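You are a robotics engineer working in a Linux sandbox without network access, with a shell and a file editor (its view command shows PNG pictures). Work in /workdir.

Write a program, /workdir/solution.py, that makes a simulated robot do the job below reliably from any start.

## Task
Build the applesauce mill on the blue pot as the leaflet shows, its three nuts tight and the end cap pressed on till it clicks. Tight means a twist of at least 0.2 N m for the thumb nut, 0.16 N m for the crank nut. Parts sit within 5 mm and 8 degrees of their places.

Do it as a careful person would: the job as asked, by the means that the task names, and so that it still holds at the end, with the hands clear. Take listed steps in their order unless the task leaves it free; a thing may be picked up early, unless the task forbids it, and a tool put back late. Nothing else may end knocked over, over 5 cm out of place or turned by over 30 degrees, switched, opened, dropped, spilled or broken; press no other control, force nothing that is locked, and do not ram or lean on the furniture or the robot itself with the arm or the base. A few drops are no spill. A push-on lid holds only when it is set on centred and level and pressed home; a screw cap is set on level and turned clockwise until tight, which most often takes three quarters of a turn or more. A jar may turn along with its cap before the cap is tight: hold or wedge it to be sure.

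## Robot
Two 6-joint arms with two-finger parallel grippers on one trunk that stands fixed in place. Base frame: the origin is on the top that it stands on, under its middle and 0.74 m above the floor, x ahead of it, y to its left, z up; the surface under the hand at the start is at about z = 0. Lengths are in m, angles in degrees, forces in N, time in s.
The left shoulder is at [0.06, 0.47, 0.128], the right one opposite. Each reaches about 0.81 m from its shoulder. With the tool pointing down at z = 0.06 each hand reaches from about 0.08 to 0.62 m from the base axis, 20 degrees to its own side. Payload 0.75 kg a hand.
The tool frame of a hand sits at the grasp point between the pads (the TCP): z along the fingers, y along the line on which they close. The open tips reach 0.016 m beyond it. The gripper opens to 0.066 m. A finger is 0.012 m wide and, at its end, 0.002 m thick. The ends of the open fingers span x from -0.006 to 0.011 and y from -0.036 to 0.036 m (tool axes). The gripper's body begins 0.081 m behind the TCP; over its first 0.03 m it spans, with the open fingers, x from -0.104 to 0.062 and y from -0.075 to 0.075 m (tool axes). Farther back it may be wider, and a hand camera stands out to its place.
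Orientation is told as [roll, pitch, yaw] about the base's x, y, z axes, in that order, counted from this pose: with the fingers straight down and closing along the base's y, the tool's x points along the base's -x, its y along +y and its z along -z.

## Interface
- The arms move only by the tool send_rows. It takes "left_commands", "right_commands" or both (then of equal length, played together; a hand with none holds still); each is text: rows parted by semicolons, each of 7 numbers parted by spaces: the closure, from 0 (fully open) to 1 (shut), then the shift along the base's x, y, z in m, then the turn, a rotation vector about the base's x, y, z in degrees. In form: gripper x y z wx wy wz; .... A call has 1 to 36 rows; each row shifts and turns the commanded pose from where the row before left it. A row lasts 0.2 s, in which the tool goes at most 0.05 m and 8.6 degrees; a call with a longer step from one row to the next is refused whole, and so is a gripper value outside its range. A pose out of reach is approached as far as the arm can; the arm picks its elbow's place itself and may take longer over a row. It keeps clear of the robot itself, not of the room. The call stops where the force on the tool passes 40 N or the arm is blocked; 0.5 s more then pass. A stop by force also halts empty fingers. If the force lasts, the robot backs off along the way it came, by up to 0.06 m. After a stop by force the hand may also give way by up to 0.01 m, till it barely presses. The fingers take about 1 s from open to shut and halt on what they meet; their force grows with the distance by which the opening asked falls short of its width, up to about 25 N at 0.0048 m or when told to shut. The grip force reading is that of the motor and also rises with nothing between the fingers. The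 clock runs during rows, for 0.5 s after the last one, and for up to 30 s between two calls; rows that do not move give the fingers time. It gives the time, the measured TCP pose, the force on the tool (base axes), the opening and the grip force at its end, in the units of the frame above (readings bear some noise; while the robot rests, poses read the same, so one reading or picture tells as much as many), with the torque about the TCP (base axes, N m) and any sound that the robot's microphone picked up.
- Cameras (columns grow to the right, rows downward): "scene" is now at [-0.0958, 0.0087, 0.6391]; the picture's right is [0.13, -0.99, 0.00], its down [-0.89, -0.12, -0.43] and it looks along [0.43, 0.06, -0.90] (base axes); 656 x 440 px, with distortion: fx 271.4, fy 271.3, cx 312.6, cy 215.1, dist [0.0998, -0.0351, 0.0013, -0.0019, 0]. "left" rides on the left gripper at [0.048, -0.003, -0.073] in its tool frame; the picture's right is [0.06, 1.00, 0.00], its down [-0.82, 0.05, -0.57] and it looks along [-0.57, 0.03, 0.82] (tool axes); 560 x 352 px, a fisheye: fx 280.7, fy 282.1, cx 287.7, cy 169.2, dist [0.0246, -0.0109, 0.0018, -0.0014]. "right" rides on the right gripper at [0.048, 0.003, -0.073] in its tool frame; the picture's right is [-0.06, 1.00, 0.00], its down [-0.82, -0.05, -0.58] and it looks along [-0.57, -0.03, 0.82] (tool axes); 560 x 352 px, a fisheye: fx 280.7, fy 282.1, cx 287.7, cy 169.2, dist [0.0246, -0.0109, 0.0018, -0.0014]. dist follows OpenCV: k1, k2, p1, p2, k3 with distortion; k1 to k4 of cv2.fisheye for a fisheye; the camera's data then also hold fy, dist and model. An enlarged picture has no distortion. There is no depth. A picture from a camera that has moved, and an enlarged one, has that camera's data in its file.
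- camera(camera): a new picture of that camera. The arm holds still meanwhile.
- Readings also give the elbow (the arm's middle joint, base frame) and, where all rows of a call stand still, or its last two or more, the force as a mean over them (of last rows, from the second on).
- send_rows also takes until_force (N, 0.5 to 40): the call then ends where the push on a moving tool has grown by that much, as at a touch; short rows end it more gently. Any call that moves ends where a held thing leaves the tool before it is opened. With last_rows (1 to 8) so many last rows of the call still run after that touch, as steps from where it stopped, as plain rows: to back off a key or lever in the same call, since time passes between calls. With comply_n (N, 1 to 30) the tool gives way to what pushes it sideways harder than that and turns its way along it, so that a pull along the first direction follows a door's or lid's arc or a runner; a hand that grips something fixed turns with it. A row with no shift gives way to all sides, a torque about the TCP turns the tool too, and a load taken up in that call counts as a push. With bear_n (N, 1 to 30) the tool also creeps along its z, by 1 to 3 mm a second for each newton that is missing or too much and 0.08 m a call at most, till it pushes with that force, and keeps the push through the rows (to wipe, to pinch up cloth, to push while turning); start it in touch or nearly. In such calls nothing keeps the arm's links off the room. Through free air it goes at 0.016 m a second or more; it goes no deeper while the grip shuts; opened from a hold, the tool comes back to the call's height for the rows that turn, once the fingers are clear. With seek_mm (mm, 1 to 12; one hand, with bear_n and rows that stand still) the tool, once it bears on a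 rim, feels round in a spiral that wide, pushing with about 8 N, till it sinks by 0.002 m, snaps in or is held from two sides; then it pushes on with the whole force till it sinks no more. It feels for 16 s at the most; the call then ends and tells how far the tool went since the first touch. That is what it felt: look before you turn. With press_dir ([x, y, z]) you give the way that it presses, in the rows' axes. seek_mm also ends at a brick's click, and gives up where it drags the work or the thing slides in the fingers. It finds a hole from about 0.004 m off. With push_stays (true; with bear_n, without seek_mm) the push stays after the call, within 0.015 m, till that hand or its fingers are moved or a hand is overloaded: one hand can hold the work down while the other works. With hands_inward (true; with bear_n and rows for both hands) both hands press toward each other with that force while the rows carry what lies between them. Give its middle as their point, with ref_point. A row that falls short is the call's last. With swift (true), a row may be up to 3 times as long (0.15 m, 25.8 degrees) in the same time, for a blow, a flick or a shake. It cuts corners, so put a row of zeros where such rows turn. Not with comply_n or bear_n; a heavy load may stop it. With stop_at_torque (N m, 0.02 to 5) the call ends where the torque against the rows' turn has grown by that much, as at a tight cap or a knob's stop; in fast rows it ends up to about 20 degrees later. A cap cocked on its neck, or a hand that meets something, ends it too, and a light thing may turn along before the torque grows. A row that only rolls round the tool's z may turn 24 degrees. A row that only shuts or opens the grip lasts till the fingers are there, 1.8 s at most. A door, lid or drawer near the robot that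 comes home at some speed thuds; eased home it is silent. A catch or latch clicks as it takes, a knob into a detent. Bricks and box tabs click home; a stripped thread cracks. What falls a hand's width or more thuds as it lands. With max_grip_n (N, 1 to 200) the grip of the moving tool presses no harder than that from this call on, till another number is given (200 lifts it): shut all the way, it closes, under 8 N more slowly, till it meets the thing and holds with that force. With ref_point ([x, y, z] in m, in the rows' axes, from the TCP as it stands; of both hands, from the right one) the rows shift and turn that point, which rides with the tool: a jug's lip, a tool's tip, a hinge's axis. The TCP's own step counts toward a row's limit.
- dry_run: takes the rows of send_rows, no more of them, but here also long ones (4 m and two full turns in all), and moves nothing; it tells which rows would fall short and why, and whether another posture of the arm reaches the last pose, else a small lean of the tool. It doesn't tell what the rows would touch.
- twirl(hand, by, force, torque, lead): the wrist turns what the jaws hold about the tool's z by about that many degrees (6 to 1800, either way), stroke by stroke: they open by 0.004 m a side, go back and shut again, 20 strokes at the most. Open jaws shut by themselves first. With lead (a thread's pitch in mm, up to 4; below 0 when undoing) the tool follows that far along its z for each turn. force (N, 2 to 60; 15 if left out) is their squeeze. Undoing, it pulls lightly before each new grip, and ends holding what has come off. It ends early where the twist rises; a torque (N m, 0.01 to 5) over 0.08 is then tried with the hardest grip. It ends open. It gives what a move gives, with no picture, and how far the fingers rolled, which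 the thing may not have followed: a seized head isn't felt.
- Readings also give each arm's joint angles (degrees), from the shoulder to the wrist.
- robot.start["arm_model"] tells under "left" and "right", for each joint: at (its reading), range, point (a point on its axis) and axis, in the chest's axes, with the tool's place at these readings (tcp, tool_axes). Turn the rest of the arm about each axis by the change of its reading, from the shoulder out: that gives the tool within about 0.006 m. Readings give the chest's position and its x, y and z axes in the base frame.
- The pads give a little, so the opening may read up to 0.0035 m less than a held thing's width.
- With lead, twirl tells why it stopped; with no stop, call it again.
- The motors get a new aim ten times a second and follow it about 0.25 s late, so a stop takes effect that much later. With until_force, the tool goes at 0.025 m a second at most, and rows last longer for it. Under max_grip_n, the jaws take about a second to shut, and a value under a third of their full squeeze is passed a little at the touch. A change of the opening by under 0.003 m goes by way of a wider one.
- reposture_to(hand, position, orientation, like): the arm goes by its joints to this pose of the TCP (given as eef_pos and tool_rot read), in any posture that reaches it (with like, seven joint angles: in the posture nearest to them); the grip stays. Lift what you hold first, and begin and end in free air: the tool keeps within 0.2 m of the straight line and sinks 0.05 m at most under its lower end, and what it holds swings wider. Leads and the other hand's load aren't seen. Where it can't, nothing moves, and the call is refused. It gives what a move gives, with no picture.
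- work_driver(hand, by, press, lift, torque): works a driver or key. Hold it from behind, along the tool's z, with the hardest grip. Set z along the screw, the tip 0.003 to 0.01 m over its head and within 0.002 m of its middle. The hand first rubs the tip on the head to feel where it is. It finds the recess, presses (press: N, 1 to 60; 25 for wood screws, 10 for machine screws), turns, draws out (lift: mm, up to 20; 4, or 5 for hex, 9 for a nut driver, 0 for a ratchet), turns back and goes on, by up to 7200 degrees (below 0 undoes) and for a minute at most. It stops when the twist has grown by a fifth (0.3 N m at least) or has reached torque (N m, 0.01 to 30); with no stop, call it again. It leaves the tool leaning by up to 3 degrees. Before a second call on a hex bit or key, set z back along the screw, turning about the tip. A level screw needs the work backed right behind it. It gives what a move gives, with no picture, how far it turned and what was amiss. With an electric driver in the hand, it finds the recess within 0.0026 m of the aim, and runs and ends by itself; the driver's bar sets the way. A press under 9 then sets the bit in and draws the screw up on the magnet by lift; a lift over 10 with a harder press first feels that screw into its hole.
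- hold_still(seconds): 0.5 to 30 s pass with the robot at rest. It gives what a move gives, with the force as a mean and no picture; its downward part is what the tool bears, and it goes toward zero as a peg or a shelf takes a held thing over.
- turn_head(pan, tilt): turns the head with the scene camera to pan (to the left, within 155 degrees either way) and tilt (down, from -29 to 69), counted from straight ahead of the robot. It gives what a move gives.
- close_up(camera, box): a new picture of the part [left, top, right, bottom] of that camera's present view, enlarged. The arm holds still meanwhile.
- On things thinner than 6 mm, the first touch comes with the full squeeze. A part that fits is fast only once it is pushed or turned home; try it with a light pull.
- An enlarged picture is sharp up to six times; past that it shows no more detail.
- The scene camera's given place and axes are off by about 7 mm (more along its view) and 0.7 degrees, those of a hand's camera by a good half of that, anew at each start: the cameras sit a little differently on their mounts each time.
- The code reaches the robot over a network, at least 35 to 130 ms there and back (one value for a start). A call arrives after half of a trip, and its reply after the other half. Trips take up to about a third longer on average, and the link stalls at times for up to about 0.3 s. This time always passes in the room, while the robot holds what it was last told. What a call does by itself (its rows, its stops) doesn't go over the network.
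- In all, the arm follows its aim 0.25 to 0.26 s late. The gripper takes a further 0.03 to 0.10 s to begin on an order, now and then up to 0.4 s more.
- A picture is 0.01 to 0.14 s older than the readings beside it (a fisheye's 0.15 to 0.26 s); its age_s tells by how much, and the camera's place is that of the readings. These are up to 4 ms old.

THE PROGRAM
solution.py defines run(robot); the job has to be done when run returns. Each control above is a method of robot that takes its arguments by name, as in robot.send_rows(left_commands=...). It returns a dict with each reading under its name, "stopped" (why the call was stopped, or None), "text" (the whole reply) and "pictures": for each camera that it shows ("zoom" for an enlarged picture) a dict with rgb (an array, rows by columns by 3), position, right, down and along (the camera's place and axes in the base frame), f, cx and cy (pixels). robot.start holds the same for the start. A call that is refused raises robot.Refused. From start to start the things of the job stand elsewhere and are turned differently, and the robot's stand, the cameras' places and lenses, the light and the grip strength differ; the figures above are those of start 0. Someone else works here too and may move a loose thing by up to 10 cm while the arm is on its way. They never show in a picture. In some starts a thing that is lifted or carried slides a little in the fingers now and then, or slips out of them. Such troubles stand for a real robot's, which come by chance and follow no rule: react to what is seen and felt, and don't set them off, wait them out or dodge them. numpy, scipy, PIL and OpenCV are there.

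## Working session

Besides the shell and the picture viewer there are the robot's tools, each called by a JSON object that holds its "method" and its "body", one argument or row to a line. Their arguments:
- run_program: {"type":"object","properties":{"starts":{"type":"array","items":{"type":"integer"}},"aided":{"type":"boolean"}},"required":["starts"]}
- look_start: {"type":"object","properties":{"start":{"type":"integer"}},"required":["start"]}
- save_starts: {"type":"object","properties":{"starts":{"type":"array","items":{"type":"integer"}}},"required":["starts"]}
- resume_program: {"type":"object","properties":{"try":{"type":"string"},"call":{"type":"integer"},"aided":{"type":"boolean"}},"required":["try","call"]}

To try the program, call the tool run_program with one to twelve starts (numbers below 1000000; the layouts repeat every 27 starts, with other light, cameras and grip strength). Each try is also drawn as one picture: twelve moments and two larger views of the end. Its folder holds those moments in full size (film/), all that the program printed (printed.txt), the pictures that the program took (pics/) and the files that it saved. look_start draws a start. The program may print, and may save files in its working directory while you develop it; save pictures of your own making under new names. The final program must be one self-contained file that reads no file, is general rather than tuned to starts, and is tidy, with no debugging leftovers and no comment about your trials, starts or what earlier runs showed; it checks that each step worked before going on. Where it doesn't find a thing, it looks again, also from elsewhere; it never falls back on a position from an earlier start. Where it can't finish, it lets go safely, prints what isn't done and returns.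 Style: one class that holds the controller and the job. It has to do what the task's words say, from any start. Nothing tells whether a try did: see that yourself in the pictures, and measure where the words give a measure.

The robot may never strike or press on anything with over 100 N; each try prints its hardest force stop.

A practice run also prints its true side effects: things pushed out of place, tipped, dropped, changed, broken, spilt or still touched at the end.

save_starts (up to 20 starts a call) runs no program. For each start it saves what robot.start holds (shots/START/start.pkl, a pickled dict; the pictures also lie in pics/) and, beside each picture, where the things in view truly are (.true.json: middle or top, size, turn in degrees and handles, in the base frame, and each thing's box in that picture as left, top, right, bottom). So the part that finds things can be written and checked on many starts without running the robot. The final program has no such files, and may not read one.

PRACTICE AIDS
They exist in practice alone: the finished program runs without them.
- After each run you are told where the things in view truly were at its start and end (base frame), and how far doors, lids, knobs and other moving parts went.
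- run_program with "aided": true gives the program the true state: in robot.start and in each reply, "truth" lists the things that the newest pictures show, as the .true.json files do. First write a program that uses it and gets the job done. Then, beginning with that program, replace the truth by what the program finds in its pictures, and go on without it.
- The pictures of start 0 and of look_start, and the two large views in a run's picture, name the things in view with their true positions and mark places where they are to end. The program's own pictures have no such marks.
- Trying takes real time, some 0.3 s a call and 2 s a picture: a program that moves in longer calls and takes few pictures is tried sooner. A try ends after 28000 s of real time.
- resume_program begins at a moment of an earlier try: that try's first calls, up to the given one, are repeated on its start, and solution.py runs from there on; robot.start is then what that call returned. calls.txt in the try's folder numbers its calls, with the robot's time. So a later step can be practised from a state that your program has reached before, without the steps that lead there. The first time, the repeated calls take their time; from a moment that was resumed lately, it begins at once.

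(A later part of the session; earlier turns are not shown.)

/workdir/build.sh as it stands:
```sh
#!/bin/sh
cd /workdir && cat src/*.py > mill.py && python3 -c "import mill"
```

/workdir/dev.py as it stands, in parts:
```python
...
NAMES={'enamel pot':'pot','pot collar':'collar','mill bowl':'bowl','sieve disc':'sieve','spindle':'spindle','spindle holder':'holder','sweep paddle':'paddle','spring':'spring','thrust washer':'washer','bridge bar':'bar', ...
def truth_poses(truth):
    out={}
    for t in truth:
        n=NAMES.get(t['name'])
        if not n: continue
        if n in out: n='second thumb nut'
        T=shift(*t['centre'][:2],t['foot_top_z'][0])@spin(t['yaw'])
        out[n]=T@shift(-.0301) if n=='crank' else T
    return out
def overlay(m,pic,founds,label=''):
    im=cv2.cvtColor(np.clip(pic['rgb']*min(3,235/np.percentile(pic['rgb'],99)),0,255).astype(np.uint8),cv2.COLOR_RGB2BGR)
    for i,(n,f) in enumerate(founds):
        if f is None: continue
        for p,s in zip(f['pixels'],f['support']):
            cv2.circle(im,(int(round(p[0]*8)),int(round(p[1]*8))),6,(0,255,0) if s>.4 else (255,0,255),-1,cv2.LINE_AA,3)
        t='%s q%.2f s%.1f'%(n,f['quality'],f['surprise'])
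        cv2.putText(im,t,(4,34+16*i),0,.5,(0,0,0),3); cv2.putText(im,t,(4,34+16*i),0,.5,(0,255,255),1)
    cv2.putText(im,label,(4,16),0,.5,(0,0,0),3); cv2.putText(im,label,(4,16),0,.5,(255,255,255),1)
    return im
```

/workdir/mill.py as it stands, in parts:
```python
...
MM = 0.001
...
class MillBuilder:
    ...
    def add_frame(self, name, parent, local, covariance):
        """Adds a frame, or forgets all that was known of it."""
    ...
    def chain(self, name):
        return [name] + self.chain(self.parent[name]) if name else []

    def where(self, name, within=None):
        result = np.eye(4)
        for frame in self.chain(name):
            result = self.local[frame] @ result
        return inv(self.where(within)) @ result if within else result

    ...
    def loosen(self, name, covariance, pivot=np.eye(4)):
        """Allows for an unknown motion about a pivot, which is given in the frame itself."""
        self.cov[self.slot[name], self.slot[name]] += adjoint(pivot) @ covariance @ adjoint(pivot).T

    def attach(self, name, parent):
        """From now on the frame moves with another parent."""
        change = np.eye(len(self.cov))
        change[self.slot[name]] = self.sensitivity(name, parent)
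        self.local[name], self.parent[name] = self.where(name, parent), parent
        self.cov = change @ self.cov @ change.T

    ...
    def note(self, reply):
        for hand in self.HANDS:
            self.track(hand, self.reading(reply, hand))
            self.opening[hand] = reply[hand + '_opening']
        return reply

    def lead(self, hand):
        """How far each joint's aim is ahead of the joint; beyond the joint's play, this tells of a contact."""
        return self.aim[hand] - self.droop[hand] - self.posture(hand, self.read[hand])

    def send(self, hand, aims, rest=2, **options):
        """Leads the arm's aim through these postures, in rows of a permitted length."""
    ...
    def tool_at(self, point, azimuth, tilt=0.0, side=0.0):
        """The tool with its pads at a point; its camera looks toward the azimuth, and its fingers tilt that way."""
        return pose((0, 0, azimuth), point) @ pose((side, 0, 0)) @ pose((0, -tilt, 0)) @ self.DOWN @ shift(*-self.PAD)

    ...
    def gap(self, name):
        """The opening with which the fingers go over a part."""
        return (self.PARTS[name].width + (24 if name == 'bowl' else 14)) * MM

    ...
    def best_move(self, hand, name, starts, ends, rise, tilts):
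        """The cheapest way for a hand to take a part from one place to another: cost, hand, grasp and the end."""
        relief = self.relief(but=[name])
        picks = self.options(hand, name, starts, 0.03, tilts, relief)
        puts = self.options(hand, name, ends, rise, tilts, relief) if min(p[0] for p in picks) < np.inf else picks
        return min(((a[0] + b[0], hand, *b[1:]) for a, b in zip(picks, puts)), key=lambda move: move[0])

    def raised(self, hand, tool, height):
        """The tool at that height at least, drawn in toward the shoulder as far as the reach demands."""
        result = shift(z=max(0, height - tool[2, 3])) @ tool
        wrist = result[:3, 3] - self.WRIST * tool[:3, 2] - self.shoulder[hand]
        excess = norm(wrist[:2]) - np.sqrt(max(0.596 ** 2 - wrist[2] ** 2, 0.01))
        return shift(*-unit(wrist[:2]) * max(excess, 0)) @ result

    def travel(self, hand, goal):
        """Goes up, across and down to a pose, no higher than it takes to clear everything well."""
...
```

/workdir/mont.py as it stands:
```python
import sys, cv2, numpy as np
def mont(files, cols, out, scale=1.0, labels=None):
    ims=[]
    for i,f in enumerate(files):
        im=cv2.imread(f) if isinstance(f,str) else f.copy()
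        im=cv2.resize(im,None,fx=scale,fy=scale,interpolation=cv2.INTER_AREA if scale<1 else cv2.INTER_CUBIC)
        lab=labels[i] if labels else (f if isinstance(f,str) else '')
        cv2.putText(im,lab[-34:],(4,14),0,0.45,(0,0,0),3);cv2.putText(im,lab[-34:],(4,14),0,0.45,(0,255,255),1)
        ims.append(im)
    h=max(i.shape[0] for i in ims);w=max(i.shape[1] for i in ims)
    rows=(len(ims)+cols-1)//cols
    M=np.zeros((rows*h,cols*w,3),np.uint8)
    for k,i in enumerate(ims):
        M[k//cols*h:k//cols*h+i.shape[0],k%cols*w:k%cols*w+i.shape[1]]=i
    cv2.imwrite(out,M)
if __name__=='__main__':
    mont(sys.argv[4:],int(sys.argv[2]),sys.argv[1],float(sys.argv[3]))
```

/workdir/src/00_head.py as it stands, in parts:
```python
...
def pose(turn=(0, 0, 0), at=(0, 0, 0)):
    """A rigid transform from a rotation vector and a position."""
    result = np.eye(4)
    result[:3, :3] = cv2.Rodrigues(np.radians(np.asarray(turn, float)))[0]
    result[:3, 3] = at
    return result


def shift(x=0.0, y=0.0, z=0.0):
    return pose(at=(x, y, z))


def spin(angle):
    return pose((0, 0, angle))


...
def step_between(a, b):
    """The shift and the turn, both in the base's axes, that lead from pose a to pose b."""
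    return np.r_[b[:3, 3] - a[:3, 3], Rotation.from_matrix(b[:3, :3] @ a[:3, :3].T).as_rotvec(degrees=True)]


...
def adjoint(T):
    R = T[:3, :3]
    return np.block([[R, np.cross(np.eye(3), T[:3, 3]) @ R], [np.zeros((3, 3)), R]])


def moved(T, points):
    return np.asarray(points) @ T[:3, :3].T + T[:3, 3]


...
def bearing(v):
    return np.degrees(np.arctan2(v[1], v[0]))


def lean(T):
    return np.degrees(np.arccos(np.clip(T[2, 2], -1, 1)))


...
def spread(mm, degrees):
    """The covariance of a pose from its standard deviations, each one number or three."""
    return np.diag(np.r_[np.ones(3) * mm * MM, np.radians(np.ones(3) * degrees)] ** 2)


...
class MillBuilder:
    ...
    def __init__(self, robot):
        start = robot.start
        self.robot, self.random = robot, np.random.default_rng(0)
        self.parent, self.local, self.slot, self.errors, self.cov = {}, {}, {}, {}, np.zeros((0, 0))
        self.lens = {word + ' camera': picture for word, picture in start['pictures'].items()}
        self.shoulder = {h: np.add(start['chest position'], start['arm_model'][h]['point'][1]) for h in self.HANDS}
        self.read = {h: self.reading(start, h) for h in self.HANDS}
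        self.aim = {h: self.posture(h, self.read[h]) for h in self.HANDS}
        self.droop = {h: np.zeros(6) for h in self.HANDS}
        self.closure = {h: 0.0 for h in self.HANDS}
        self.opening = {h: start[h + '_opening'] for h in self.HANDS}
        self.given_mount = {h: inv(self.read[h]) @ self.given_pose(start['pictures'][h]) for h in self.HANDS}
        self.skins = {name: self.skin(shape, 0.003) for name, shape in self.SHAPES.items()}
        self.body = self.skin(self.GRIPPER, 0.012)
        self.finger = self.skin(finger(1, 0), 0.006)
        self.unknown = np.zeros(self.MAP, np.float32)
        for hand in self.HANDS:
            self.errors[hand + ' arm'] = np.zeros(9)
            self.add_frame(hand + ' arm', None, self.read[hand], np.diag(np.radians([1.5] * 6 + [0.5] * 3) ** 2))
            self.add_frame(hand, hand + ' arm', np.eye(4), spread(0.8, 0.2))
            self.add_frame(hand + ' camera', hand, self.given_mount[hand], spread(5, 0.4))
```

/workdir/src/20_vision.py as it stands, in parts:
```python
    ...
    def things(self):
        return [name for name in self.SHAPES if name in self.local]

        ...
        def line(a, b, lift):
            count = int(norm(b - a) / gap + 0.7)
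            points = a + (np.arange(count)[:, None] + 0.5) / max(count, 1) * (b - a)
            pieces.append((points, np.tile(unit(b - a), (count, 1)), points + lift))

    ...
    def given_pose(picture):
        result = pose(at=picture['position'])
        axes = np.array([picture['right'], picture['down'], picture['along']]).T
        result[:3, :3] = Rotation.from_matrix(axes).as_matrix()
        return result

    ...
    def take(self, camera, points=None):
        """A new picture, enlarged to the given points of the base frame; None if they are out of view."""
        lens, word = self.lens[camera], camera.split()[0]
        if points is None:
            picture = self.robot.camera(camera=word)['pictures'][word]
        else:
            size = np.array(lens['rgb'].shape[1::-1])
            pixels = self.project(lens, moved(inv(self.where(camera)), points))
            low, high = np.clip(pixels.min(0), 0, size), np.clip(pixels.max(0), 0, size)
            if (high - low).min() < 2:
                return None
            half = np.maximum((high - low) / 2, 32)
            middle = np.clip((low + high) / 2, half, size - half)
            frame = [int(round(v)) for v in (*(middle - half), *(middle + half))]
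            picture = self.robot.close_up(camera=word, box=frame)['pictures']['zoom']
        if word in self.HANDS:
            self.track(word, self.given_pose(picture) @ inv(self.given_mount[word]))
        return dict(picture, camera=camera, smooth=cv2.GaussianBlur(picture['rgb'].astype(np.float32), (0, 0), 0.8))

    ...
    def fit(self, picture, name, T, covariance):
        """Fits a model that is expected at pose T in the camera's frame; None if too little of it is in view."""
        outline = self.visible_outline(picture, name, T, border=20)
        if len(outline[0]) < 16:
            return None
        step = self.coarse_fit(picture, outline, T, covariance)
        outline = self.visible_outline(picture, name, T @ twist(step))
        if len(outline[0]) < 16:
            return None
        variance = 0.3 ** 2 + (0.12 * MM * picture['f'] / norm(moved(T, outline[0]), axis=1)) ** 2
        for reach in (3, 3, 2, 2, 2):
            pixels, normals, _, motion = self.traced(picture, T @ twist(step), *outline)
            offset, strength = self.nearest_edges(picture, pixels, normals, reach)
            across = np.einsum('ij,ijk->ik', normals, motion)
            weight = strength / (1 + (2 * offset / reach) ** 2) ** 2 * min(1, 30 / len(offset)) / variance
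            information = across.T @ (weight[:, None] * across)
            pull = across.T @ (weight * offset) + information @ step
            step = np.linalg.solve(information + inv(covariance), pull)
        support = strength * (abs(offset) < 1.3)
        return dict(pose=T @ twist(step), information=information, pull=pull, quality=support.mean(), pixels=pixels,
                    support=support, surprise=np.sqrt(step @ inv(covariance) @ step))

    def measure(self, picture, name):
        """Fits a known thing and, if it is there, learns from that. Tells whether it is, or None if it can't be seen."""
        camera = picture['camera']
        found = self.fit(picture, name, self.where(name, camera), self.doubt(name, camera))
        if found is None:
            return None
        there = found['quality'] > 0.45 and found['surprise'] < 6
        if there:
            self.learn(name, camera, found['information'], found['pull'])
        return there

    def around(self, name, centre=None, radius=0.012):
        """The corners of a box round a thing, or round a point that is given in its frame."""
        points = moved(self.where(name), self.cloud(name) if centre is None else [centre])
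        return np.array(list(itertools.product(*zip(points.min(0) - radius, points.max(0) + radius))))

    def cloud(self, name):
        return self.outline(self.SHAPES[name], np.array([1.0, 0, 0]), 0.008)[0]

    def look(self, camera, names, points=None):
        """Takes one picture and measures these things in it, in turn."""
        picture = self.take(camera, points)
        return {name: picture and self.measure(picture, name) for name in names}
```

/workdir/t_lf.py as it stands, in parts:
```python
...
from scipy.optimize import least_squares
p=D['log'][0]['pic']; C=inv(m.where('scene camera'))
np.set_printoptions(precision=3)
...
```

```bash
cd /workdir && python3 - <<'E'
s=open('src/20_vision.py').read()
a=s.index('    def measure(self'); b=s.index('    def around(self')
s=s[:a]+'''    def measure(self, picture, name):
        """Fits a known thing and, if it is there, learns from that. Tells whether it is, or None if it can't be seen."""
        camera = picture['camera']
        expected, doubt = self.where(name, camera), self.doubt(name, camera)
        found = self.fit(picture, name, expected, doubt)
        if found is None:
            return None
        if name in self.SHAPES and found['quality'] < 0.85:
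            leeway = self.leeway(name)
            shifted = self.fit(picture, name, expected, doubt + leeway)
            if shifted and shifted['quality'] > max(found['quality'] + 0.1, 0.5):
                self.loosen(name, leeway)
                found = shifted
        there = found['quality'] > 0.42 and found['surprise'] < 6
        if there:
            self.learn(name, camera, found['information'], found['pull'])
        return there

    def leeway(self, name):
        """How far a thing may have moved unnoticed, in the fingers or where it stands."""
        if self.parent[name] in self.HANDS:
            pivot = adjoint(inv(self.local[name]) @ shift(*self.PAD))
            return pivot @ spread((4, 0.3, 4), (2, 8, 2)) @ pivot.T
        turn = 8 if name not in self.PARTS or self.PARTS[name].period else 0
        return spread((2, 2, 3), (2, 2, turn)) if self.parent[name] else spread((6, 6, 0), (0, 0, turn))

    def around(self, name, radius=0.012):
        """Points round a thing, with a margin."""
        points = moved(self.where(name), self.skins[name][::7])
        return (points + radius * np.vstack([np.eye(3), -np.eye(3)])[:, None]).reshape(-1, 3)

    def look(self, camera, names, points=None):
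        """Takes one picture and measures these things in it, in turn."""
        picture = self.take(camera, points)
        return {name: picture and self.measure(picture, name) for name in names}
'''
open('src/20_vision.py','w').write(s)
E
cat > src/60_job.py <<'E'

    # ---- Handling ----

    def park(self, hand):
        side = np.sign(self.shoulder[hand][1])
        goal = self.tool_at(self.shoulder[hand] + (0.2, 0.12 * side, 0.13), 31 * side)
        if norm(step_between(self.where(hand), goal)[:3]) > 0.05:
            self.travel(hand, goal)

    def use(self, hand):
        self.park(self.HANDS[hand == 'left'])

    def open_to(self, hand, opening):
        self.closure[hand] = max(0.0, 1 - opening / self.WIDEST)

    def learn_mount(self, hand):
        """The fingers show how the camera sits on the hand."""
        corners = list(itertools.product((-0.025, 0.025), (-0.042, 0.042), (0, 0.02)))
        return self.look(hand + ' camera', [hand], moved(self.where(hand), corners))[hand]

    def settle(self, hand, goal, tolerance, tries=3):
        for _ in range(tries):
            if norm(step_between(self.where(hand), goal)[:3] * (1, 1, 0.7)) < tolerance:
                break
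            self.follow(hand, self.line(self.where(hand), goal, 0.01), rest=1)

    def near(self, name, distance):
        """The thing and the things round it, the large ones first."""
        names = [n for n in self.things() if norm((self.where(n) - self.where(name))[:2, 3]) < distance]
        return sorted(names, key=lambda n: -len(self.skins[n]))

    def pick(self, hand, name, grasp):
        camera = hand + ' camera'
        self.use(hand)
        self.open_to(hand, self.WIDEST)
        clear = self.skins[name][:, 2].max() if name not in ('bowl', 'crank') else self.PARTS[name].pads[0] * MM * 1.5
        clear += 0.012 - moved(grasp, self.PAD)[2]
        self.travel(hand, self.raised(hand, shift(z=clear + 0.01) @ self.where(name) @ grasp @ shift(z=-0.05), 0))
        if not self.look(camera, self.near(name, 0.12), self.around(name, 0.04))[name]:
            raise RuntimeError(f'the {name} is not where it was')
        self.open_to(hand, self.gap(name))
        self.follow(hand, self.line(self.where(hand), shift(z=clear) @ self.where(name) @ grasp, 0.015), rest=3)
        if not self.look(camera, [name], self.around(name))[name]:
            raise RuntimeError(f'the {name} is not where it was')
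        self.settle(hand, shift(z=clear - 0.003) @ self.where(name) @ grasp, 0.003, 2)
        self.settle(hand, shift(z=0.002) @ self.where(name) @ grasp, 0.001, 1)
        self.settle(hand, self.where(name) @ grasp, 0.001)
        self.closure[hand] = 1.0
        self.send(hand, [])
        self.attach(name, hand)
        self.loosen(name, spread((0.7, 1.5, 0.7), (2, 2, 2 if self.PARTS[name].period else 0)), grasp @ shift(*self.PAD))
        self.follow(hand, self.line(self.where(hand), shift(z=0.028) @ self.where(hand), 0.007), rest=3)
        if not self.look(camera, [name], self.around(name))[name]:
            raise RuntimeError(f'the {name} is not in the fingers')

    def release(self, hand, name, parent):
        self.open_to(hand, self.gap(name))
        self.attach(name, parent)
        self.send(hand, [], rest=1)
        self.follow(hand, self.line(self.where(hand), self.raised(hand, shift(z=0.04) @ self.where(hand), 0), 0.01), rest=3)

    def mill(self):
        return [name for name in ('pot', *self.PARTS) if name in self.local and 'pot' in self.chain(name)]

    def unsettle(self):
        """Work on the mill shifts its parts within their play."""
        for name in self.mill():
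            turn = {'pot': 0.5, 'bowl': 1, 'spindle': 5, 'paddle': 3, 'bar': 0.3, 'crank': 3}.get(name, 0.1)
            tilt = 1 if name == 'spindle' else 0.2
            if name == 'pot':
                self.loosen(name, spread((0.7, 0.7, 0), (0, 0, turn)))
            else:
                self.add_frame(name, self.parent[name], self.local[name], spread((0.5, 0.5, 0.3), (tilt, tilt, turn)))

    def carrying(self, hand, name, seat, height):
        """The tool's pose that puts the held part at a height in mm over a seat on its base."""
        return self.where(self.PARTS[name].base) @ seat @ shift(z=height * MM) @ self.where(hand, name)

    def offset(self, name, seat):
        """Where the part is, counted from its seat: three lengths in mm and three angles."""
        return step_between(seat, self.where(name, self.PARTS[name].base)) / (MM, MM, MM, 1, 1, 1)

    def watch(self, hand, name, margin):
        if self.parent[name] == hand:
            self.loosen(name, self.leeway(name) * 0.003)
        names = [n for n in self.mill() if n != name]
        return self.look(hand + ' camera', [*names, name], self.around(name, margin))

    def line_up(self, hand, name, seat):
        entry = self.PARTS[name].entry
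        self.travel(hand, self.raised(hand, self.carrying(hand, name, seat, entry + 25), 0))
        self.watch(hand, name, 0.07)
        self.follow(hand, self.line(self.where(hand), self.carrying(hand, name, seat, entry + 10), 0.008))
        self.watch(hand, name, 0.025)
        for height in (7, 5, 3.5, 2.5, 2):
            self.follow(hand, [self.carrying(hand, name, seat, entry + height)], rest=1)
            if height < 6 and norm(self.offset(name, seat)[:2]) < 0.5:
                break

    def sink(self, hand, name, seat, end=0.0):
        """Lowers the part toward a height over its seat; tells whether it got there."""
        while True:
            height = self.offset(name, seat)[2]
            goal = max(height - 8, end - 3)
            self.follow(hand, self.line(self.where(hand), self.carrying(hand, name, seat, goal), 0.004), False, rest=1)
            now = self.offset(name, seat)[2]
            if now < end + 1 or now > height - 1.5:
                return now < end + 2

    def insert(self, hand, name, seat):
        self.line_up(hand, name, seat)
        self.sink(hand, name, seat)
        self.unsettle()
        self.watch(hand, name, 0.04)

    def seats(self, name):
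        """The poses on its base that a part may take."""
        part = self.PARTS[name]
        seat = shift(*np.multiply(part.seat, MM))
        if name == 'bowl':
            radial = bearing(self.where('pot')[:3, 3] - self.shoulder['left'])
            seat = seat @ spin(radial + 90 - bearing(self.where('collar')[:, 0]))
        step = 15 if not part.period or name == 'spindle' else 90 if part.base == 'spindle' else 180
        return [seat @ spin(a) for a in range(0, 360, step)]

    def relay_spot(self, name):
        """A free place on the table that both hands reach, and the part's turn there."""
        relief, best = self.relief(but=[name]), []
        free = cv2.distanceTransform((relief[0] < 0).astype(np.uint8), cv2.DIST_L2, 5) * self.CELL
        tall = cv2.distanceTransform((relief[0] < 0.06).astype(np.uint8), cv2.DIST_L2, 5) * self.CELL
        for x, y, a in itertools.product(np.arange(0.08, 0.45, 0.015), np.arange(-0.2, 0.2, 0.015),
                                         range(0, self.PARTS[name].period or 1, 30)):
            place = pose((0, 0, a), (x, y, 0))
            cells = self.cells(moved(place, self.skins[name][::9]))
            reach = {hand: norm((place[:3, 3] - self.shoulder[hand])[:2]) for hand in self.HANDS}
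            if free[cells].min() > 0.012:
                best.append((min(free[cells].min(), 0.04) + 0.3 * min(tall[self.cells(place[None, :3, 3])][0], 0.1)
                             - max(0, reach['left'] - 0.55) - 0.3 * max(0, reach['right'] - 0.55), len(best), place))
        return [place for _, _, place in sorted(best, reverse=True)]

    def set_down(self, hand, name, place):
        self.travel(hand, shift(z=0.02) @ place @ self.where(hand, name))
        self.look(hand + ' camera', [name], self.around(name))
        for z in (0.006, -0.003):
            goal = shift(z=z) @ place @ self.where(hand, name)
            self.follow(hand, self.line(self.where(hand), goal, 0.005), z > 0, rest=1)
        self.release(hand, name, None)
        T = self.where(name)
        self.add_frame(name, None, pose((0, 0, bearing(T[:, 0])), (*T[:2, 3], 0)), spread((2, 2, 0.2), (0.3, 0.3, 2)))

    def fetch(self, name):
        """Gets the part into the hand that is to fit it; gives that hand and the seat."""
        part, tilts = self.PARTS[name], (0, 15, 30, 45, 60, -15, -30)
        for relayed in (False, True):
            ends = [self.where(part.base) @ seat for seat in self.seats(name)]
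            hands = self.HANDS if name in ('collar', 'bowl', 'spindle') else ['left']
            cost, hand, grasp, end = min((self.best_move(h, name, [self.where(name)], ends, (part.entry + 12) * MM,
                                                         (0,) if 'nut' in name else tilts) for h in hands), key=lambda m: m[0])
            if cost < np.inf and (relayed or len(hands) == 2 or 180 - lean(grasp) < 20):
                seat = inv(self.where(part.base)) @ end
                self.pick(hand, name, grasp)
                return hand, seat
            moves = []
            for place in self.relay_spot(name)[:40:4]:
                places = [place @ spin(a) for a in range(0, 360, part.period or 15)]
                onward = self.best_move('left', name, [place], ends, (part.entry + 12) * MM, (0,) if 'nut' in name else (0, 15))[0]
                moves += [(m[0] + onward, *m[1:]) for m in
                          (self.best_move(h, name, [self.where(name)], places, 0.03, tilts) for h in self.HANDS)]
            cost, hand, grasp, place = min(moves, key=lambda m: m[0])
            if cost == np.inf:
                break
            self.pick(hand, name, grasp)
            self.set_down(hand, name, place)
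        raise RuntimeError(f'no hand can bring the {name} to the mill')

    def add_part(self, name):
        hand, seat = self.fetch(name)
        self.insert(hand, name, seat)
        self.finish(hand, name, seat)

    def finish(self, hand, name, seat):
        self.release(hand, name, self.PARTS[name].base)
        self.loosen(name, spread(1, 1.5))
        self.watch(hand, name, 0.04)
        self.park(hand)
        self.look('scene camera', self.mill(), self.around(name, 0.05))
E
./build.sh
cat >> dev.py <<'E'

class Counted:
    def __init__(self,robot,owner,n=0): self._r=robot; self._o=owner; self.n=n; self.start=robot.start; self.Refused=robot.Refused; self.truth={}; self.t=0; self.wall={}
    def __getattr__(self,k):
        f=getattr(self._r,k)
        def g(**kw):
            t=time.time(); r=f(**kw); self.n+=1; self.wall[k]=self.wall.get(k,0)+time.time()-t
            if r.get('truth'): self.truth=r['truth']
            self.t=r.get('time_s',self.t)
            if k not in('camera','close_up'):
                extra=[l for l in r['text'].split('\n') if l and not l.startswith(('left_','right_','time_s','chest','head pan','truth'))]
                extra=[l for l in extra if not l.startswith(('Done','All '))or len(l)>40]
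                if r['stopped'] or extra: self._o.log('   TEXT',k,r['stopped'],extra)
            return r
        return g
KEEP='parent local slot errors cov lens shoulder read aim droop closure opening given_mount unknown'.split()
class Dev(MillBuilder):
    def __init__(self,robot,state=None):
        self.f=open('log.txt','w',buffering=1); self.pic=None; os.makedirs('ov',exist_ok=True); os.makedirs('st',exist_ok=True); self.t0=time.time(); self.watching=None; self.ctx={}
        if state:
            st=pickle.load(open('/workdir/runs/'+state,'rb'))
            class R: start=pickle.load(open('/workdir/shots/0/start.pkl','rb'))
            super().__init__(R); self.robot=Counted(robot,self,st.pop('n')); self.__dict__.update(st)
        else: super().__init__(Counted(robot,self))
    def log(self,*a): print('%d %.0f'%(self.robot.n,self.robot.t),*a,file=self.f)
    def state(self,but=()): return dict({k:v for k,v in self.__dict__.items() if k not in ('f','pic','fs','robot','skins','body','finger','t0','random',*but)},n=self.robot.n)
    def save(self,tag,**ctx):
        self.ctx=ctx; pickle.dump(self.state(),open('st/%s.pkl'%tag.replace(' ','_'),'wb')); self.log('SAVE',tag,'wall %.0f'%(time.time()-self.t0))
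    def flush(self):
        if self.pic is not None:
            cv2.imwrite('ov/%04d.jpg'%self.pic['n'],overlay(self,self.pic,self.fs,'%d %s'%(self.pic['n'],self.pic['camera'])))
            self.log(' PIC',self.pic['n'],self.pic['camera'][:5],'; '.join('%s q%.2f s%.1f n%d'%(n,f['quality'],f['surprise'],len(f['pixels'])) for n,f in self.fs if f))
        self.pic=None
    def take(self,camera,points=None):
        self.flush(); self.pic=super().take(camera,points); self.fs=[]
        if self.pic:
            self.pic['n']=self.robot.n
            pickle.dump(dict(self.state(('lens','unknown')),pic={k:(cv2.imencode('.jpg',v,[1,97])[1] if k=='rgb' else v) for k,v in self.pic.items() if k!='smooth'}),open('st/p%04d.pkl'%self.robot.n,'wb'))
        return self.pic
    def fit(self,*a,**k):
        f=super().fit(*a,**k); self.tried=getattr(self,'tried',[])[-3:]+[f]; return f
    def learn(self,name,within,information,pull):
        self.used=next((f for f in getattr(self,'tried',[]) if f and f['information'] is information),None); super().learn(name,within,information,pull)
    def measure(self,pic,name):
        self.tried=[]; self.used=None; r=super().measure(pic,name); f=self.used or (self.tried or [None])[0]
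        self.fs.append((name+('' if r else '!')+('*' if self.used and f is not self.tried[0] else ''),f)); self.tried=[]; self.used=None; return r
    def look(self,*a,**k):
        r=super().look(*a,**k); self.flush(); self.off(); return r
    def off(self,*a):
        if self.watching: self.log('    off',self.offset(*self.watching),*a)
    def follow(self,hand,tools,*a,**k):
        r=super().follow(hand,tools,*a,**k)
        if tools: self.log('  mv',hand[0],len(tools),'err',(step_between(tools[-1],self.where(hand))[:3]*1e3).round(1),'lead',self.lead(hand).round(1),'F',r[hand+'_ft_force'],'op',r[hand+'_opening'],*(['off',self.offset(*self.watching).round(1)] if self.watching else []))
        return r
    def show_truth(self,names):
        for t in self.robot.truth:
            n=NAMES.get(t['name'])
            if n in names or (n and 'thumb' in n and 'second thumb nut' in names): self.log('TRUE',n,t['centre'],'yaw',t['yaw'],'tilt',t['tilt'],t['foot_top_z'],'| est',(self.where(n)[:3,3]*1e3).round(1),'yaw %.1f tilt %.1f'%(bearing(self.where(n)[:,0]),lean(self.where(n))))
    def pick(self,hand,name,grasp):
        self.log('PICK',name,hand,'tilt %.0f'%(180-lean(grasp))); super().pick(hand,name,grasp)
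        self.log('HELD',name,step_between(inv(grasp),self.where(name,hand))*[1e3,1e3,1e3,1,1,1],self.opening[hand])
    def line_up(self,hand,name,seat):
        self.save('held '+name,hand=hand,name=name,seat=seat); self.watching=(name,seat); return super().line_up(hand,name,seat)
    def add_part(self,name):
        self.save('before '+name); super().add_part(name)
    def finish(self,hand,name,seat):
        super().finish(hand,name,seat); self.show_truth(self.mill()); self.watching=None
    def aided_start(self):
        import json
        for h in self.HANDS: self.learn_mount(h)
        for h in self.HANDS: self.park(h)
        self.note(self.robot.turn_head(pan=4,tilt=57)); p=self.take('scene camera')
        self.add_frame('scene camera',None,self.given_pose(p),spread((6,6,10),.7))
        TP=truth_poses(self.robot.truth); TP['holder']=TP['spindle']@shift(z=-.005)
        from t_plan import LF
        S=int(os.getcwd().split('start')[-1].split('_')[0])
        for n,T in TP.items(): self.add_frame(n,None,T,spread((4,4,.2),(.3,.3,3 if n not in self.PARTS or self.PARTS[n].period else .1)))
        self.add_frame('leaflet',None,shift(*LF[S%27]),spread((15,15,.2),(.3,.3,1)))
        for n in ('pot','collar','bowl','bar','leaflet'): self.look('scene camera',self.near(n,.15),self.around(n,.03))
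E
cat > solution.py <<'E'
import sys; sys.path.insert(0,'/workdir')
from dev import *
def run(robot):
    m=Dev(robot); m.aided_start()
    for n in list(m.PARTS)[:8]: m.add_part(n)
    m.save('end'); print(m.robot.wall)
E
cat > ov.py <<'E'
import sys,glob
from mont import mont
d=glob.glob('runs/%s*'%sys.argv[1])[0]; fs=sorted(glob.glob(d+'/ov/*.jpg')); sel=[]
for a in sys.argv[2].split(','):
    lo,hi=(a.split('-')*2)[:2]; sel+=[f for f in fs if int(lo)<=int(f[-8:-4])<=int(hi)]
n=len(sel); cols=int(sys.argv[3]) if len(sys.argv)>3 else min(n,3) if n<=6 else 4 if n<=12 else 6
mont(sel,cols,'v/a.jpg',min(1,1700/656/cols),['']*n)
E
```

```text
(no output)
```

{"method": "run_program", "body": {
  "starts": [0,3],
  "aided": true
}}

```text
start 0: the program ran to its end; ended at 529 s after 321 calls; force stops 2, the hardest at 40 N; side effects: none; picture: runs/013_start0/film.png
truly, at the start (base frame, m): enamel pot middle [0.288, 0.088, 0.04], turned -85.0 degrees; pot collar middle [0.254, -0.149, 0.009], turned -99.0 degrees; mill bowl middle [0.393, 0.345, 0.051], turned -90.0 degrees; sieve disc middle [0.119, 0.228, 0.011], turned -102.0 degrees; spindle middle [0.499, -0.271, 0.06], turned -70.0 degrees; sweep paddle middle [0.22, -0.306, 0.02], turned 174.0 degrees; spring middle [0.376, -0.388, 0.012], turned -32.0 degrees; thrust washer middle [0.446, 0.136, 0.004], turned 20.0 degrees; bridge bar middle [0.404, -0.179, 0.005], turned -94.0 degrees; bearing bush middle [0.259, 0.26, 0.009], turned -37.0 degrees; crank middle [0.551, -0.185, 0.025], turned -1.0 degrees; wooden grip middle [0.097, -0.111, 0.016], turned -53.0 degrees; thumb nut middle [0.272, 0.418, 0.007], turned 120.0 degrees; thumb nut middle [0.449, 0.072, 0.007], turned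 147.0 degrees; crank nut middle [0.444, -0.431, 0.008], turned 45.0 degrees; end cap middle [0.339, -0.321, 0.008], turned 94.0 degrees
truly, at the end (base frame, m): enamel pot middle [0.048, 0.258, 0.04], turned -95.0 degrees; pot collar middle [0.047, 0.26, 0.083], turned -155.0 degrees; mill bowl middle [0.048, 0.261, 0.125], turned -152.0 degrees; sieve disc middle [0.048, 0.261, 0.089], turned -92.0 degrees; spindle middle [0.047, 0.261, 0.139], turned -34.0 degrees; sweep paddle middle [0.047, 0.261, 0.102], turned -122.0 degrees; spring middle [0.046, 0.261, 0.134], turned 85.0 degrees; thrust washer middle [0.076, 0.282, 0.085], turned -71.0 degrees; bridge bar middle [0.286, 0.088, 0.005], turned -148.0 degrees; bearing bush middle [0.259, 0.26, 0.009], turned -37.0 degrees; crank middle [0.551, -0.185, 0.025], turned -1.0 degrees; wooden grip middle [0.097, -0.111, 0.016], turned -53.0 degrees; thumb nut middle [0.272, 0.418, 0.007], turned 120.0 degrees; thumb nut middle [0.449, 0.072, 0.007], turned 147.0 degrees; crank nut middle [0.444, -0.431, 0.008], turned 45.0 degrees; end cap middle [0.339, -0.321, 0.008], turned 94.0 degrees
{'close_up': 82.4489495754242, 'send_rows': 476.7867622375488, 'turn_head': 0.9623639583587646, 'camera': 0.6576390266418457}

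start 3: the program crashed; ended at 215 s after 141 calls; force stops 0; side effects: none; picture: runs/013_start3/film.png
truly, at the start (base frame, m): enamel pot middle [0.273, 0.091, 0.04], turned -4.0 degrees; pot collar middle [0.225, -0.13, 0.009], turned -105.0 degrees; mill bowl middle [0.393, 0.345, 0.051], turned -90.0 degrees; sieve disc middle [0.236, 0.275, 0.011], turned -84.0 degrees; spindle middle [0.425, -0.322, 0.06], turned -77.0 degrees; sweep paddle middle [0.116, -0.337, 0.02], turned 101.0 degrees; spring middle [0.423, -0.427, 0.012], turned -89.0 degrees; thrust washer middle [0.169, 0.375, 0.004], turned 0.0 degrees; bridge bar middle [0.377, -0.13, 0.005], turned -95.0 degrees; bearing bush middle [0.099, 0.137, 0.009], turned 104.0 degrees; crank middle [0.458, -0.115, 0.025], turned -87.0 degrees; wooden grip middle [0.212, -0.273, 0.016], turned 78.0 degrees; thumb nut middle [0.263, 0.421, 0.007], turned 151.0 degrees; thumb nut middle [0.232, 0.364, 0.007], turned 172.0 degrees; crank nut middle [0.496, -0.223, 0.008], turned -119.0 degrees; end cap middle [0.417, -0.386, 0.008], turned -46.0 degrees
truly, at the end (base frame, m): enamel pot middle [0.273, 0.091, 0.04], turned -4.0 degrees; pot collar middle [0.273, 0.092, 0.083], turned -153.0 degrees; mill bowl middle [0.271, 0.092, 0.125], turned -151.0 degrees; sieve disc middle [0.27, 0.091, 0.089], turned -121.0 degrees; spindle middle [0.27, 0.092, 0.139], turned -47.0 degrees; sweep paddle middle [0.116, -0.337, 0.02], turned 101.0 degrees; spring middle [0.423, -0.427, 0.012], turned -89.0 degrees; thrust washer middle [0.169, 0.375, 0.004], turned 0.0 degrees; bridge bar middle [0.377, -0.13, 0.005], turned -95.0 degrees; bearing bush middle [0.099, 0.137, 0.009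], turned 104.0 degrees; crank middle [0.458, -0.115, 0.025], turned -87.0 degrees; wooden grip middle [0.212, -0.273, 0.016], turned 78.0 degrees; thumb nut middle [0.263, 0.421, 0.007], turned 151.0 degrees; thumb nut middle [0.232, 0.364, 0.007], turned 172.0 degrees; crank nut middle [0.496, -0.223, 0.008], turned -119.0 degrees; end cap middle [0.417, -0.386, 0.008], turned -46.0 degrees
Traceback (most recent call last):
  File "solution.py", line 5, in run
    for n in list(m.PARTS)[:8]: m.add_part(n)
                                ~~~~~~~~~~^^^
  File "/workdir/dev.py", line 88, in add_part
    self.save('before '+name); super().add_part(name)
                               ~~~~~~~~~~~~~~~~^^^^^^
  File "/workdir/mill.py", line 987, in add_part
    hand, seat = self.fetch(name)
                 ~~~~~~~~~~^^^^^^
  File "/workdir/mill.py", line 982, in fetch
    self.pick(hand, name, grasp)
    ~~~~~~~~~^^^^^^^^^^^^^^^^^^^
  File "/workdir/dev.py", line 83, in pick
    self.log('PICK',name,hand,'tilt %.0f'%(180-lean(grasp))); super().pick(hand,name,grasp)
                                                              ~~~~~~~~~~~~^^^^^^^^^^^^^^^^^
  File "/workdir/mill.py", line 864, in pick
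    raise RuntimeError(f'the {name} is not in the fingers')
RuntimeError: the paddle is not in the fingers
```

```bash
cd /workdir
sed -n 1,75p runs/013_start0/log.txt | cut -c1-230
```

```text
1 0  PIC 1 left  left q0.96 s1.5 n244
2 0  PIC 2 right right q0.98 s1.5 n238
3 7    TEXT send_rows None ["left joints allow a turn about the tool's z of: [170.0, -170.0]"]
3 7   mv l 27 err [0.2 2.3 1.5] lead [-0.2 -0.7  0.4  0.1 -0.2 -0.1] F [6.1, 3.2, 4.6] op 0.066
4 15    TEXT send_rows None ["right joints allow a turn about the tool's z of: [170.0, -170.0]"]
4 15   mv r 30 err [ 1.5 -0.9  8.5] lead [ 0.2 -0.7  0.4 -0.1 -0.2  0.1] F [6.6, -4.1, 6.6] op 0.066
6 16  PIC 6 scene 
7 16  PIC 7 scene pot q0.88 s2.0 n947
8 16  PIC 8 scene collar q0.92 s2.3 n618
9 16  PIC 9 scene bowl q0.69 s1.7 n1235
10 16  PIC 10 scene bar q0.96 s0.9 n481; holder q0.89 s1.8 n160; crank q0.75 s1.4 n45; spindle q0.60 s0.5 n53
11 16  PIC 11 scene leaflet q0.81 s3.2 n333
11 16 SAVE before collar wall 17
11 16 PICK collar right tilt 0
12 24    TEXT send_rows None ["right joints allow a turn about the tool's z of: [180.0, -170.0]"]
12 24   mv r 27 err [-5.9 -7.  -2.1] lead [ 0.2  0.7 -0.4 -0.1  0.2  0.1] F [1.5, 1.1, 4.8] op 0.066
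13 24  PIC 13 right collar q0.91 s1.1 n377
14 27    TEXT send_rows None ["right joints allow a turn about the tool's z of: [170.0, -170.0]"]
14 27   mv r 4 err [-5.6 -4.6 -1.7] lead [-0.2  0.7 -0.4  0.1  0.1  0.1] F [1.2, 1.4, 4.7] op 0.043
15 27  PIC 15 right collar q0.86 s1.1 n286
16 28    TEXT send_rows None ["right joints allow a turn about the tool's z of: [170.0, -170.0]"]
16 28   mv r 1 err [-2.8 -2.9 -4.7] lead [-0.1  0.6 -0.4 -0.1  0.1  0.1] F [-5.1, -4.5, 1.3] op 0.043
17 29    TEXT send_rows None ["right joints allow a turn about the tool's z of: [170.0, -170.0]"]
17 29   mv r 1 err [0.5 0.9 0.1] lead [ 0.2 -0.1 -0.1 -0.1  0.   0.1] F [-4.6, -4.4, -2.4] op 0.043
18 30    TEXT send_rows None ["right joints allow a turn about the tool's z of: [170.0, -170.0]"]
18 30   mv r 2 err [-0.3  0.1 -0.1] lead [ 0.1  0.7  0.2 -0.1  0.1  0. ] F [1.7, 1.3, 3.7] op 0.043
19 31    TEXT send_rows None ["right joints allow a turn about the tool's z of: [170.0, -170.0]"]
19 31   mv r 1 err [ 0.5  0.5 -0.1] lead [-0.2  0.7 -0.1  0.1  0.2 -0.1] F [-0.1, 0.0, 2.9] op 0.043
20 32    TEXT send_rows None ["right joints allow a turn about the tool's z of: [170.0, -170.0]"]
21 34    TEXT send_rows None ["right joints allow a turn about the tool's z of: [170.0, -170.0]"]
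21 34   mv r 4 err [-0.7 -0.7 -6.7] lead [ 0.1 -0.7 -0.4 -0.1  0.1  0.1] F [0.1, -0.3, -8.0] op 0.0275
22 34  PIC 22 right collar q0.83 s1.2 n258
22 34 HELD collar [-0.14 -0.43 -0.26  0.06 -0.02 -0.1 ] 0.0275
22 34 SAVE held collar wall 31
23 41    TEXT send_rows None ["right joints allow a turn about the tool's z of: [110.0, -230.0]"]
23 41   mv r 24 err [-1.8  2.4 -2.4] lead [-0.2  0.7 -0.4  0.1  0.2 -0.1] F [-7.9, -19.6, -5.5] op 0.0275 off [-2.5 -0.1 30.3  1.9 -0.2 -0.6]
24 41  PIC 24 right pot q0.83 s1.7 n80; collar q0.84 s0.6 n168
24 41     off [-1.79  1.85 30.38  1.93  0.17 -0.71]
25 42    TEXT send_rows None ["right joints allow a turn about the tool's z of: [110.0, -230.0]"]
25 42   mv r 2 err [-0.7 -0.   0.6] lead [-0.2  0.7  0.2  0.1 -0.1 -0.1] F [0.8, 4.1, 4.3] op 0.0275 off [ 0.  -0.2 18.5  0.2 -0.1 -0.3]
26 42  PIC 26 right pot q0.73 s0.8 n75; collar q0.82 s0.4 n240
26 42     off [-0.03 -0.4  18.74  0.09 -0.04 -0.29]
27 44    TEXT send_rows None ["right joints allow a turn about the tool's z of: [110.0, -230.0]"]
27 44   mv r 1 err [0.2 0.4 0.3] lead [-0.2  0.7  0.4  0.1 -0.1 -0.1] F [1.8, 3.3, 4.1] op 0.0275 off [-0.4  0.6 15.3  0.2  0.  -0.3]
28 44    TEXT send_rows None ["right joints allow a turn about the tool's z of: [110.0, -230.0]"]
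28 44   mv r 1 err [-0.1  0.1 -1.4] lead [-0.1  0.6  0.3 -0.   0.   0.1] F [2.4, 4.8, 3.6] op 0.0275 off [-0.2 -0.3 11.7 -0.1  0.   0.2]
29 46    TEXT send_rows None ["right joints allow a turn about the tool's z of: [110.0, -230.0]"]
29 46   mv r 2 err [ 0.   0.1 -0.6] lead [ 0.1  0.5  0.3 -0.4 -0.1  0.4] F [3.1, 7.1, 5.8] op 0.0275 off [-0.1 -0.3  3.2 -0.2  0.1  0.2]
30 47    TEXT send_rows None ["right joints allow a turn about the tool's z of: [110.0, -230.0]"]
30 47   mv r 2 err [-0.   0.6  4.9] lead [ 0.3  1.1  0.5 -0.5 -0.2  0.4] F [-1.9, -3.5, 8.5] op 0.0275 off [-0.9 -0.2  2.6 -0.   0.6  0.2]
31 47  PIC 31 right pot q0.75 s0.2 n53; collar q0.84 s1.0 n166
31 47     off [-0.59 -0.16  2.64  0.14  0.64  0.23]
32 48    TEXT send_rows None ["right joints allow a turn about the tool's z of: [110.0, -230.0]"]
33 50    TEXT send_rows None ["right joints allow a turn about the tool's z of: [110.0, -230.0]"]
33 50   mv r 4 err [-0.7  0.9  0.3] lead [ 0.1  0.5 -0.  -0.1 -0.1  0.1] F [-9.1, -19.8, -5.7] op 0.0425 off [-0.6 -0.2  2.6  0.1  0.6  0.2]
34 50  PIC 34 right pot q0.69 s0.7 n92; collar q0.87 s0.6 n254
34 50     off [-0.48 -0.13  2.13 -0.01  0.39  0.21]
35 59    TEXT send_rows None ["right joints allow a turn about the tool's z of: [170.0, -170.0]"]
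35 59   mv r 32 err [ 3.8 -3.3 13. ] lead [ 0.2 -0.7  0.4 -0.1 -0.2  0.1] F [7.9, -3.4, 5.2] op 0.0425 off [-0.5 -0.1  2.1 -0.   0.4  0.2]
36 59  PIC 36 scene pot q0.82 s0.4 n345; collar q0.96 s1.6 n605
36 59     off [-0.58  0.09  2.09 -0.18  0.28  0.03]
36 59 TRUE pot [0.288, 0.088, 0.04] yaw -85.0 tilt 0 [0.0, 0.08] | est [287.9  87.5   0.2] yaw -85.6 tilt 0.2
36 59 TRUE collar [0.288, 0.089, 0.083] yaw -146.0 tilt 0 [0.074, 0.092] | est [288.   88.3  73.5] yaw -145.5 tilt 0.3
36 59 SAVE before bowl wall 55
36 59 PICK bowl left tilt 21
37 62    TEXT send_rows None ["left joints allow a turn about the tool's z of: [190.0, -150.0]"]
37 62   mv l 10 err [-5.6 -0.6  0.8] lead [ 0.2  0.7 -0.2 -0.1 -0.1  0.1] F [-0.5, 1.3, 4.4] op 0.066
38 62  PIC 38 left  bowl q0.82 s1.6 n605
39 65    TEXT send_rows None ["left joints allow a turn about the tool's z of: [190.0, -150.0]"]
39 65   mv l 5 err [-6.3 -2.5 -4.2] lead [ 0.2  0.7 -0.4 -0.1  0.1  0.1] F [0.1, 1.1, 4.8] op 0.0269
40 65  PIC 40 left  bowl q0.79 s0.8 n547
41 66    TEXT send_rows None ["left joints allow a turn about the tool's z of: [190.0, -150.0]"]
41 66   mv l 1 err [-3.1 -0.5 -4.8] lead [ 0.2  0.4 -0.4 -0.   0.1 -0.1] F [-8.6, -0.2, -0.5] op 0.0269
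42 67    TEXT send_rows None ["left joints allow a turn about the tool's z of: [190.0, -150.0]"]
42 67   mv l 1 err [ 0.1  1.1 -1.8] lead [-0.2 -0.7 -0.4  0.1  0.1 -0.1] F [-0.7, -1.2, -6.6] op 0.0269
```

```bash
cd /workdir && grep -E "SAVE|HELD|PICK|TEXT send_rows [^N]" runs/013_start0/log.txt | cut -c1-260; grep TRUE runs/013_start0/log.txt | sed -n '15,27p'; tail -12 runs/013_start3/log.txt | cut -c1-200
```

```text
11 16 SAVE before collar wall 17
11 16 PICK collar right tilt 0
22 34 HELD collar [-0.14 -0.43 -0.26  0.06 -0.02 -0.1 ] 0.0275
22 34 SAVE held collar wall 31
36 59 SAVE before bowl wall 55
36 59 PICK bowl left tilt 21
47 73 HELD bowl [-1.56  4.6   1.69 -2.97  0.25 -1.84] 0.0025
47 73 SAVE held bowl wall 71
65 99 SAVE before sieve wall 100
65 99 PICK sieve left tilt 0
77 119 HELD sieve [ 0.36 -0.01 -1.23  0.26 -0.02 -0.09] 0.019
77 119 SAVE held sieve wall 118
96 148 SAVE before spindle wall 159
96 148 PICK spindle right tilt 30
108 166 HELD spindle [ 1.4   0.44 -1.17 -0.29  0.54  0.28] 0.0089
108 166 SAVE held spindle wall 176
127 196 SAVE before paddle wall 212
127 196 PICK paddle right tilt 0
139 216 HELD paddle [ 0.8   0.06 -0.22 -0.2  -0.07 -0.19] 0.0279
145 226 PICK paddle left tilt 0
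160 257 HELD paddle [-0.14 -0.07 -0.38 -0.03 -0.35 -0.38] 0.0279
160 257 SAVE held paddle wall 262
191 302 SAVE before spring wall 308
191 302 PICK spring right tilt 0
204 321 HELD spring [-1.69 -0.11 -1.93  0.31 -4.71  0.18] 0.0169
210 335 PICK spring left tilt 0
225 367 HELD spring [-0.73  0.28 -2.49 -0.4  -1.87 -0.34] 0.0169
225 367 SAVE held spring wall 368
248 400 SAVE before washer wall 413
248 400 PICK washer left tilt 0
259 417 HELD washer [-0.91  0.07 -0.79  0.09 -0.79 -0.07] 0.0241
259 417 SAVE held washer wall 427
274 441 SAVE before bar wall 455
274 441 PICK bar right tilt 0
283 457 HELD bar [-0.96 -0.06 -0.6  -0.01 -0.18 -0.  ] 0.0312
286 463    TEXT send_rows stopped in row 2 (right hand): the force on the tool passed its limit at 40 N (the readings are from after the stop); the commanded pose is now the measured one ["right joints allow a turn about the tool's z of: [170.0, -170.0]", 'sto
287 465    TEXT send_rows stopped in row 9 (right hand): the force on the tool passed its limit at 40 N (the readings are from after the stop); the commanded pose is now the measured one ["right joints allow a turn about the tool's z of: [170.0, -170.0]", 'sto
289 469 PICK bar left tilt 0
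303 500 HELD bar [ 3.92 -0.   -0.78  0.1   0.6   0.58] 0.0312
303 500 SAVE held bar wall 557
321 529 SAVE end wall 594
191 302 TRUE pot [0.288, 0.088, 0.04] yaw -85.0 tilt 0 [0.0, 0.08] | est [288.8  88.7   0.2] yaw -85.2 tilt 0.2
191 302 TRUE collar [0.288, 0.088, 0.083] yaw -146.0 tilt 0 [0.074, 0.092] | est [289.8  89.3  71.6] yaw -145.3 tilt 0.7
191 302 TRUE bowl [0.287, 0.087, 0.125] yaw -149.0 tilt 0 [0.074, 0.175] | est [288.1  87.8  73.9] yaw -148.6 tilt 0.1
191 302 TRUE sieve [0.286, 0.087, 0.089] yaw -89.0 tilt 0 [0.078, 0.1] | est [287.9  87.3  78.7] yaw -88.8 tilt 0.4
191 302 TRUE spindle [0.287, 0.086, 0.139] yaw -32.0 tilt 0 [0.084, 0.193] | est [288.   87.2  83.5] yaw -31.5 tilt 0.2
191 302 TRUE paddle [0.287, 0.086, 0.102] yaw -122.0 tilt 0 [0.082, 0.122] | est [288.2  86.3  82.4] yaw -120.4 tilt 0.4
248 400 TRUE pot [0.288, 0.088, 0.04] yaw -85.0 tilt 0 [0.0, 0.08] | est [288.1  88.8   0.2] yaw -85.2 tilt 0.2
248 400 TRUE collar [0.288, 0.088, 0.083] yaw -146.0 tilt 0 [0.074, 0.092] | est [289.3  89.3  71.7] yaw -145.3 tilt 0.7
248 400 TRUE bowl [0.287, 0.087, 0.125] yaw -149.0 tilt 0 [0.074, 0.175] | est [287.5  87.6  74. ] yaw -148.6 tilt 0.2
248 400 TRUE sieve [0.287, 0.087, 0.089] yaw -89.0 tilt 0 [0.078, 0.1] | est [290.   89.2  75.8] yaw -88.7 tilt 2.6
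248 400 TRUE spindle [0.287, 0.086, 0.139] yaw -32.0 tilt 0 [0.084, 0.193] | est [290.   87.4  83.4] yaw -31.4 tilt 1.4
248 400 TRUE paddle [0.287, 0.086, 0.102] yaw -120.0 tilt 0 [0.082, 0.122] | est [288.   86.7  81.6] yaw -120.0 tilt 0.4
248 400 TRUE spring [0.286, 0.087, 0.134] yaw 88.0 tilt 0 [0.122, 0.145] | est [291.8  89.1 113.9] yaw 74.5 tilt 2.9
135 210    TEXT send_rows None ["right hand out of reach, approached as far as the arm can: row 1 (row 1: the arm would meet the robot's body; short by 0.007 m and 0.0 degrees)", "right joints allow a
135 210   mv r 6 err [-6.5 -8.4 53.2] lead [-0.2  0.7  0.4  0.1 -0.2 -0.1] F [-2.2, -1.3, 5.6] op 0.043
136 210    TEXT send_rows None ["right hand out of reach, approached as far as the arm can: row 1 (row 1: the arm would meet the robot's body; short by 0.007 m and 0.0 degrees)", "right joints allow a
136 210   mv r 6 err [-6.3 -8.4 54.9] lead [-0.2  0.7  0.4  0.1 -0.1 -0.1] F [-0.9, -0.8, 4.9] op 0.043
137 211    TEXT send_rows None ["right hand out of reach, approached as far as the arm can: row 1 (row 1: the arm would meet the robot's body; short by 0.007 m and 0.0 degrees)", "right joints allow a
137 211   mv r 6 err [-6.3 -8.5 54.6] lead [-0.2  0.7  0.4  0.1 -0.2 -0.1] F [-1.9, -0.9, 4.3] op 0.043
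138 212    TEXT send_rows None ["right hand out of reach, approached as far as the arm can: row 1 (row 1: the arm would meet the robot's body; short by 0.006 m and 0.0 degrees)", "right joints allow a
138 212   mv r 6 err [-6.3 -8.7 54.5] lead [-0.2  0.7  0.4  0.1 -0.1 -0.1] F [-1.5, 0.1, 4.3] op 0.043
139 213    TEXT send_rows None ["right joints allow a turn about the tool's z of: [150.0, -200.0]"]
140 215    TEXT send_rows None ["right joints allow a turn about the tool's z of: [150.0, -200.0]"]
140 215   mv r 4 err [ 13.6  22.2 -43.9] lead [ 0.2 -0.7 -0.4  0.1  0.2  0.1] F [-4.2, -6.6, -0.7] op 0.0
141 215  PIC 141 right paddle! q0.16 s1.5 n464
```

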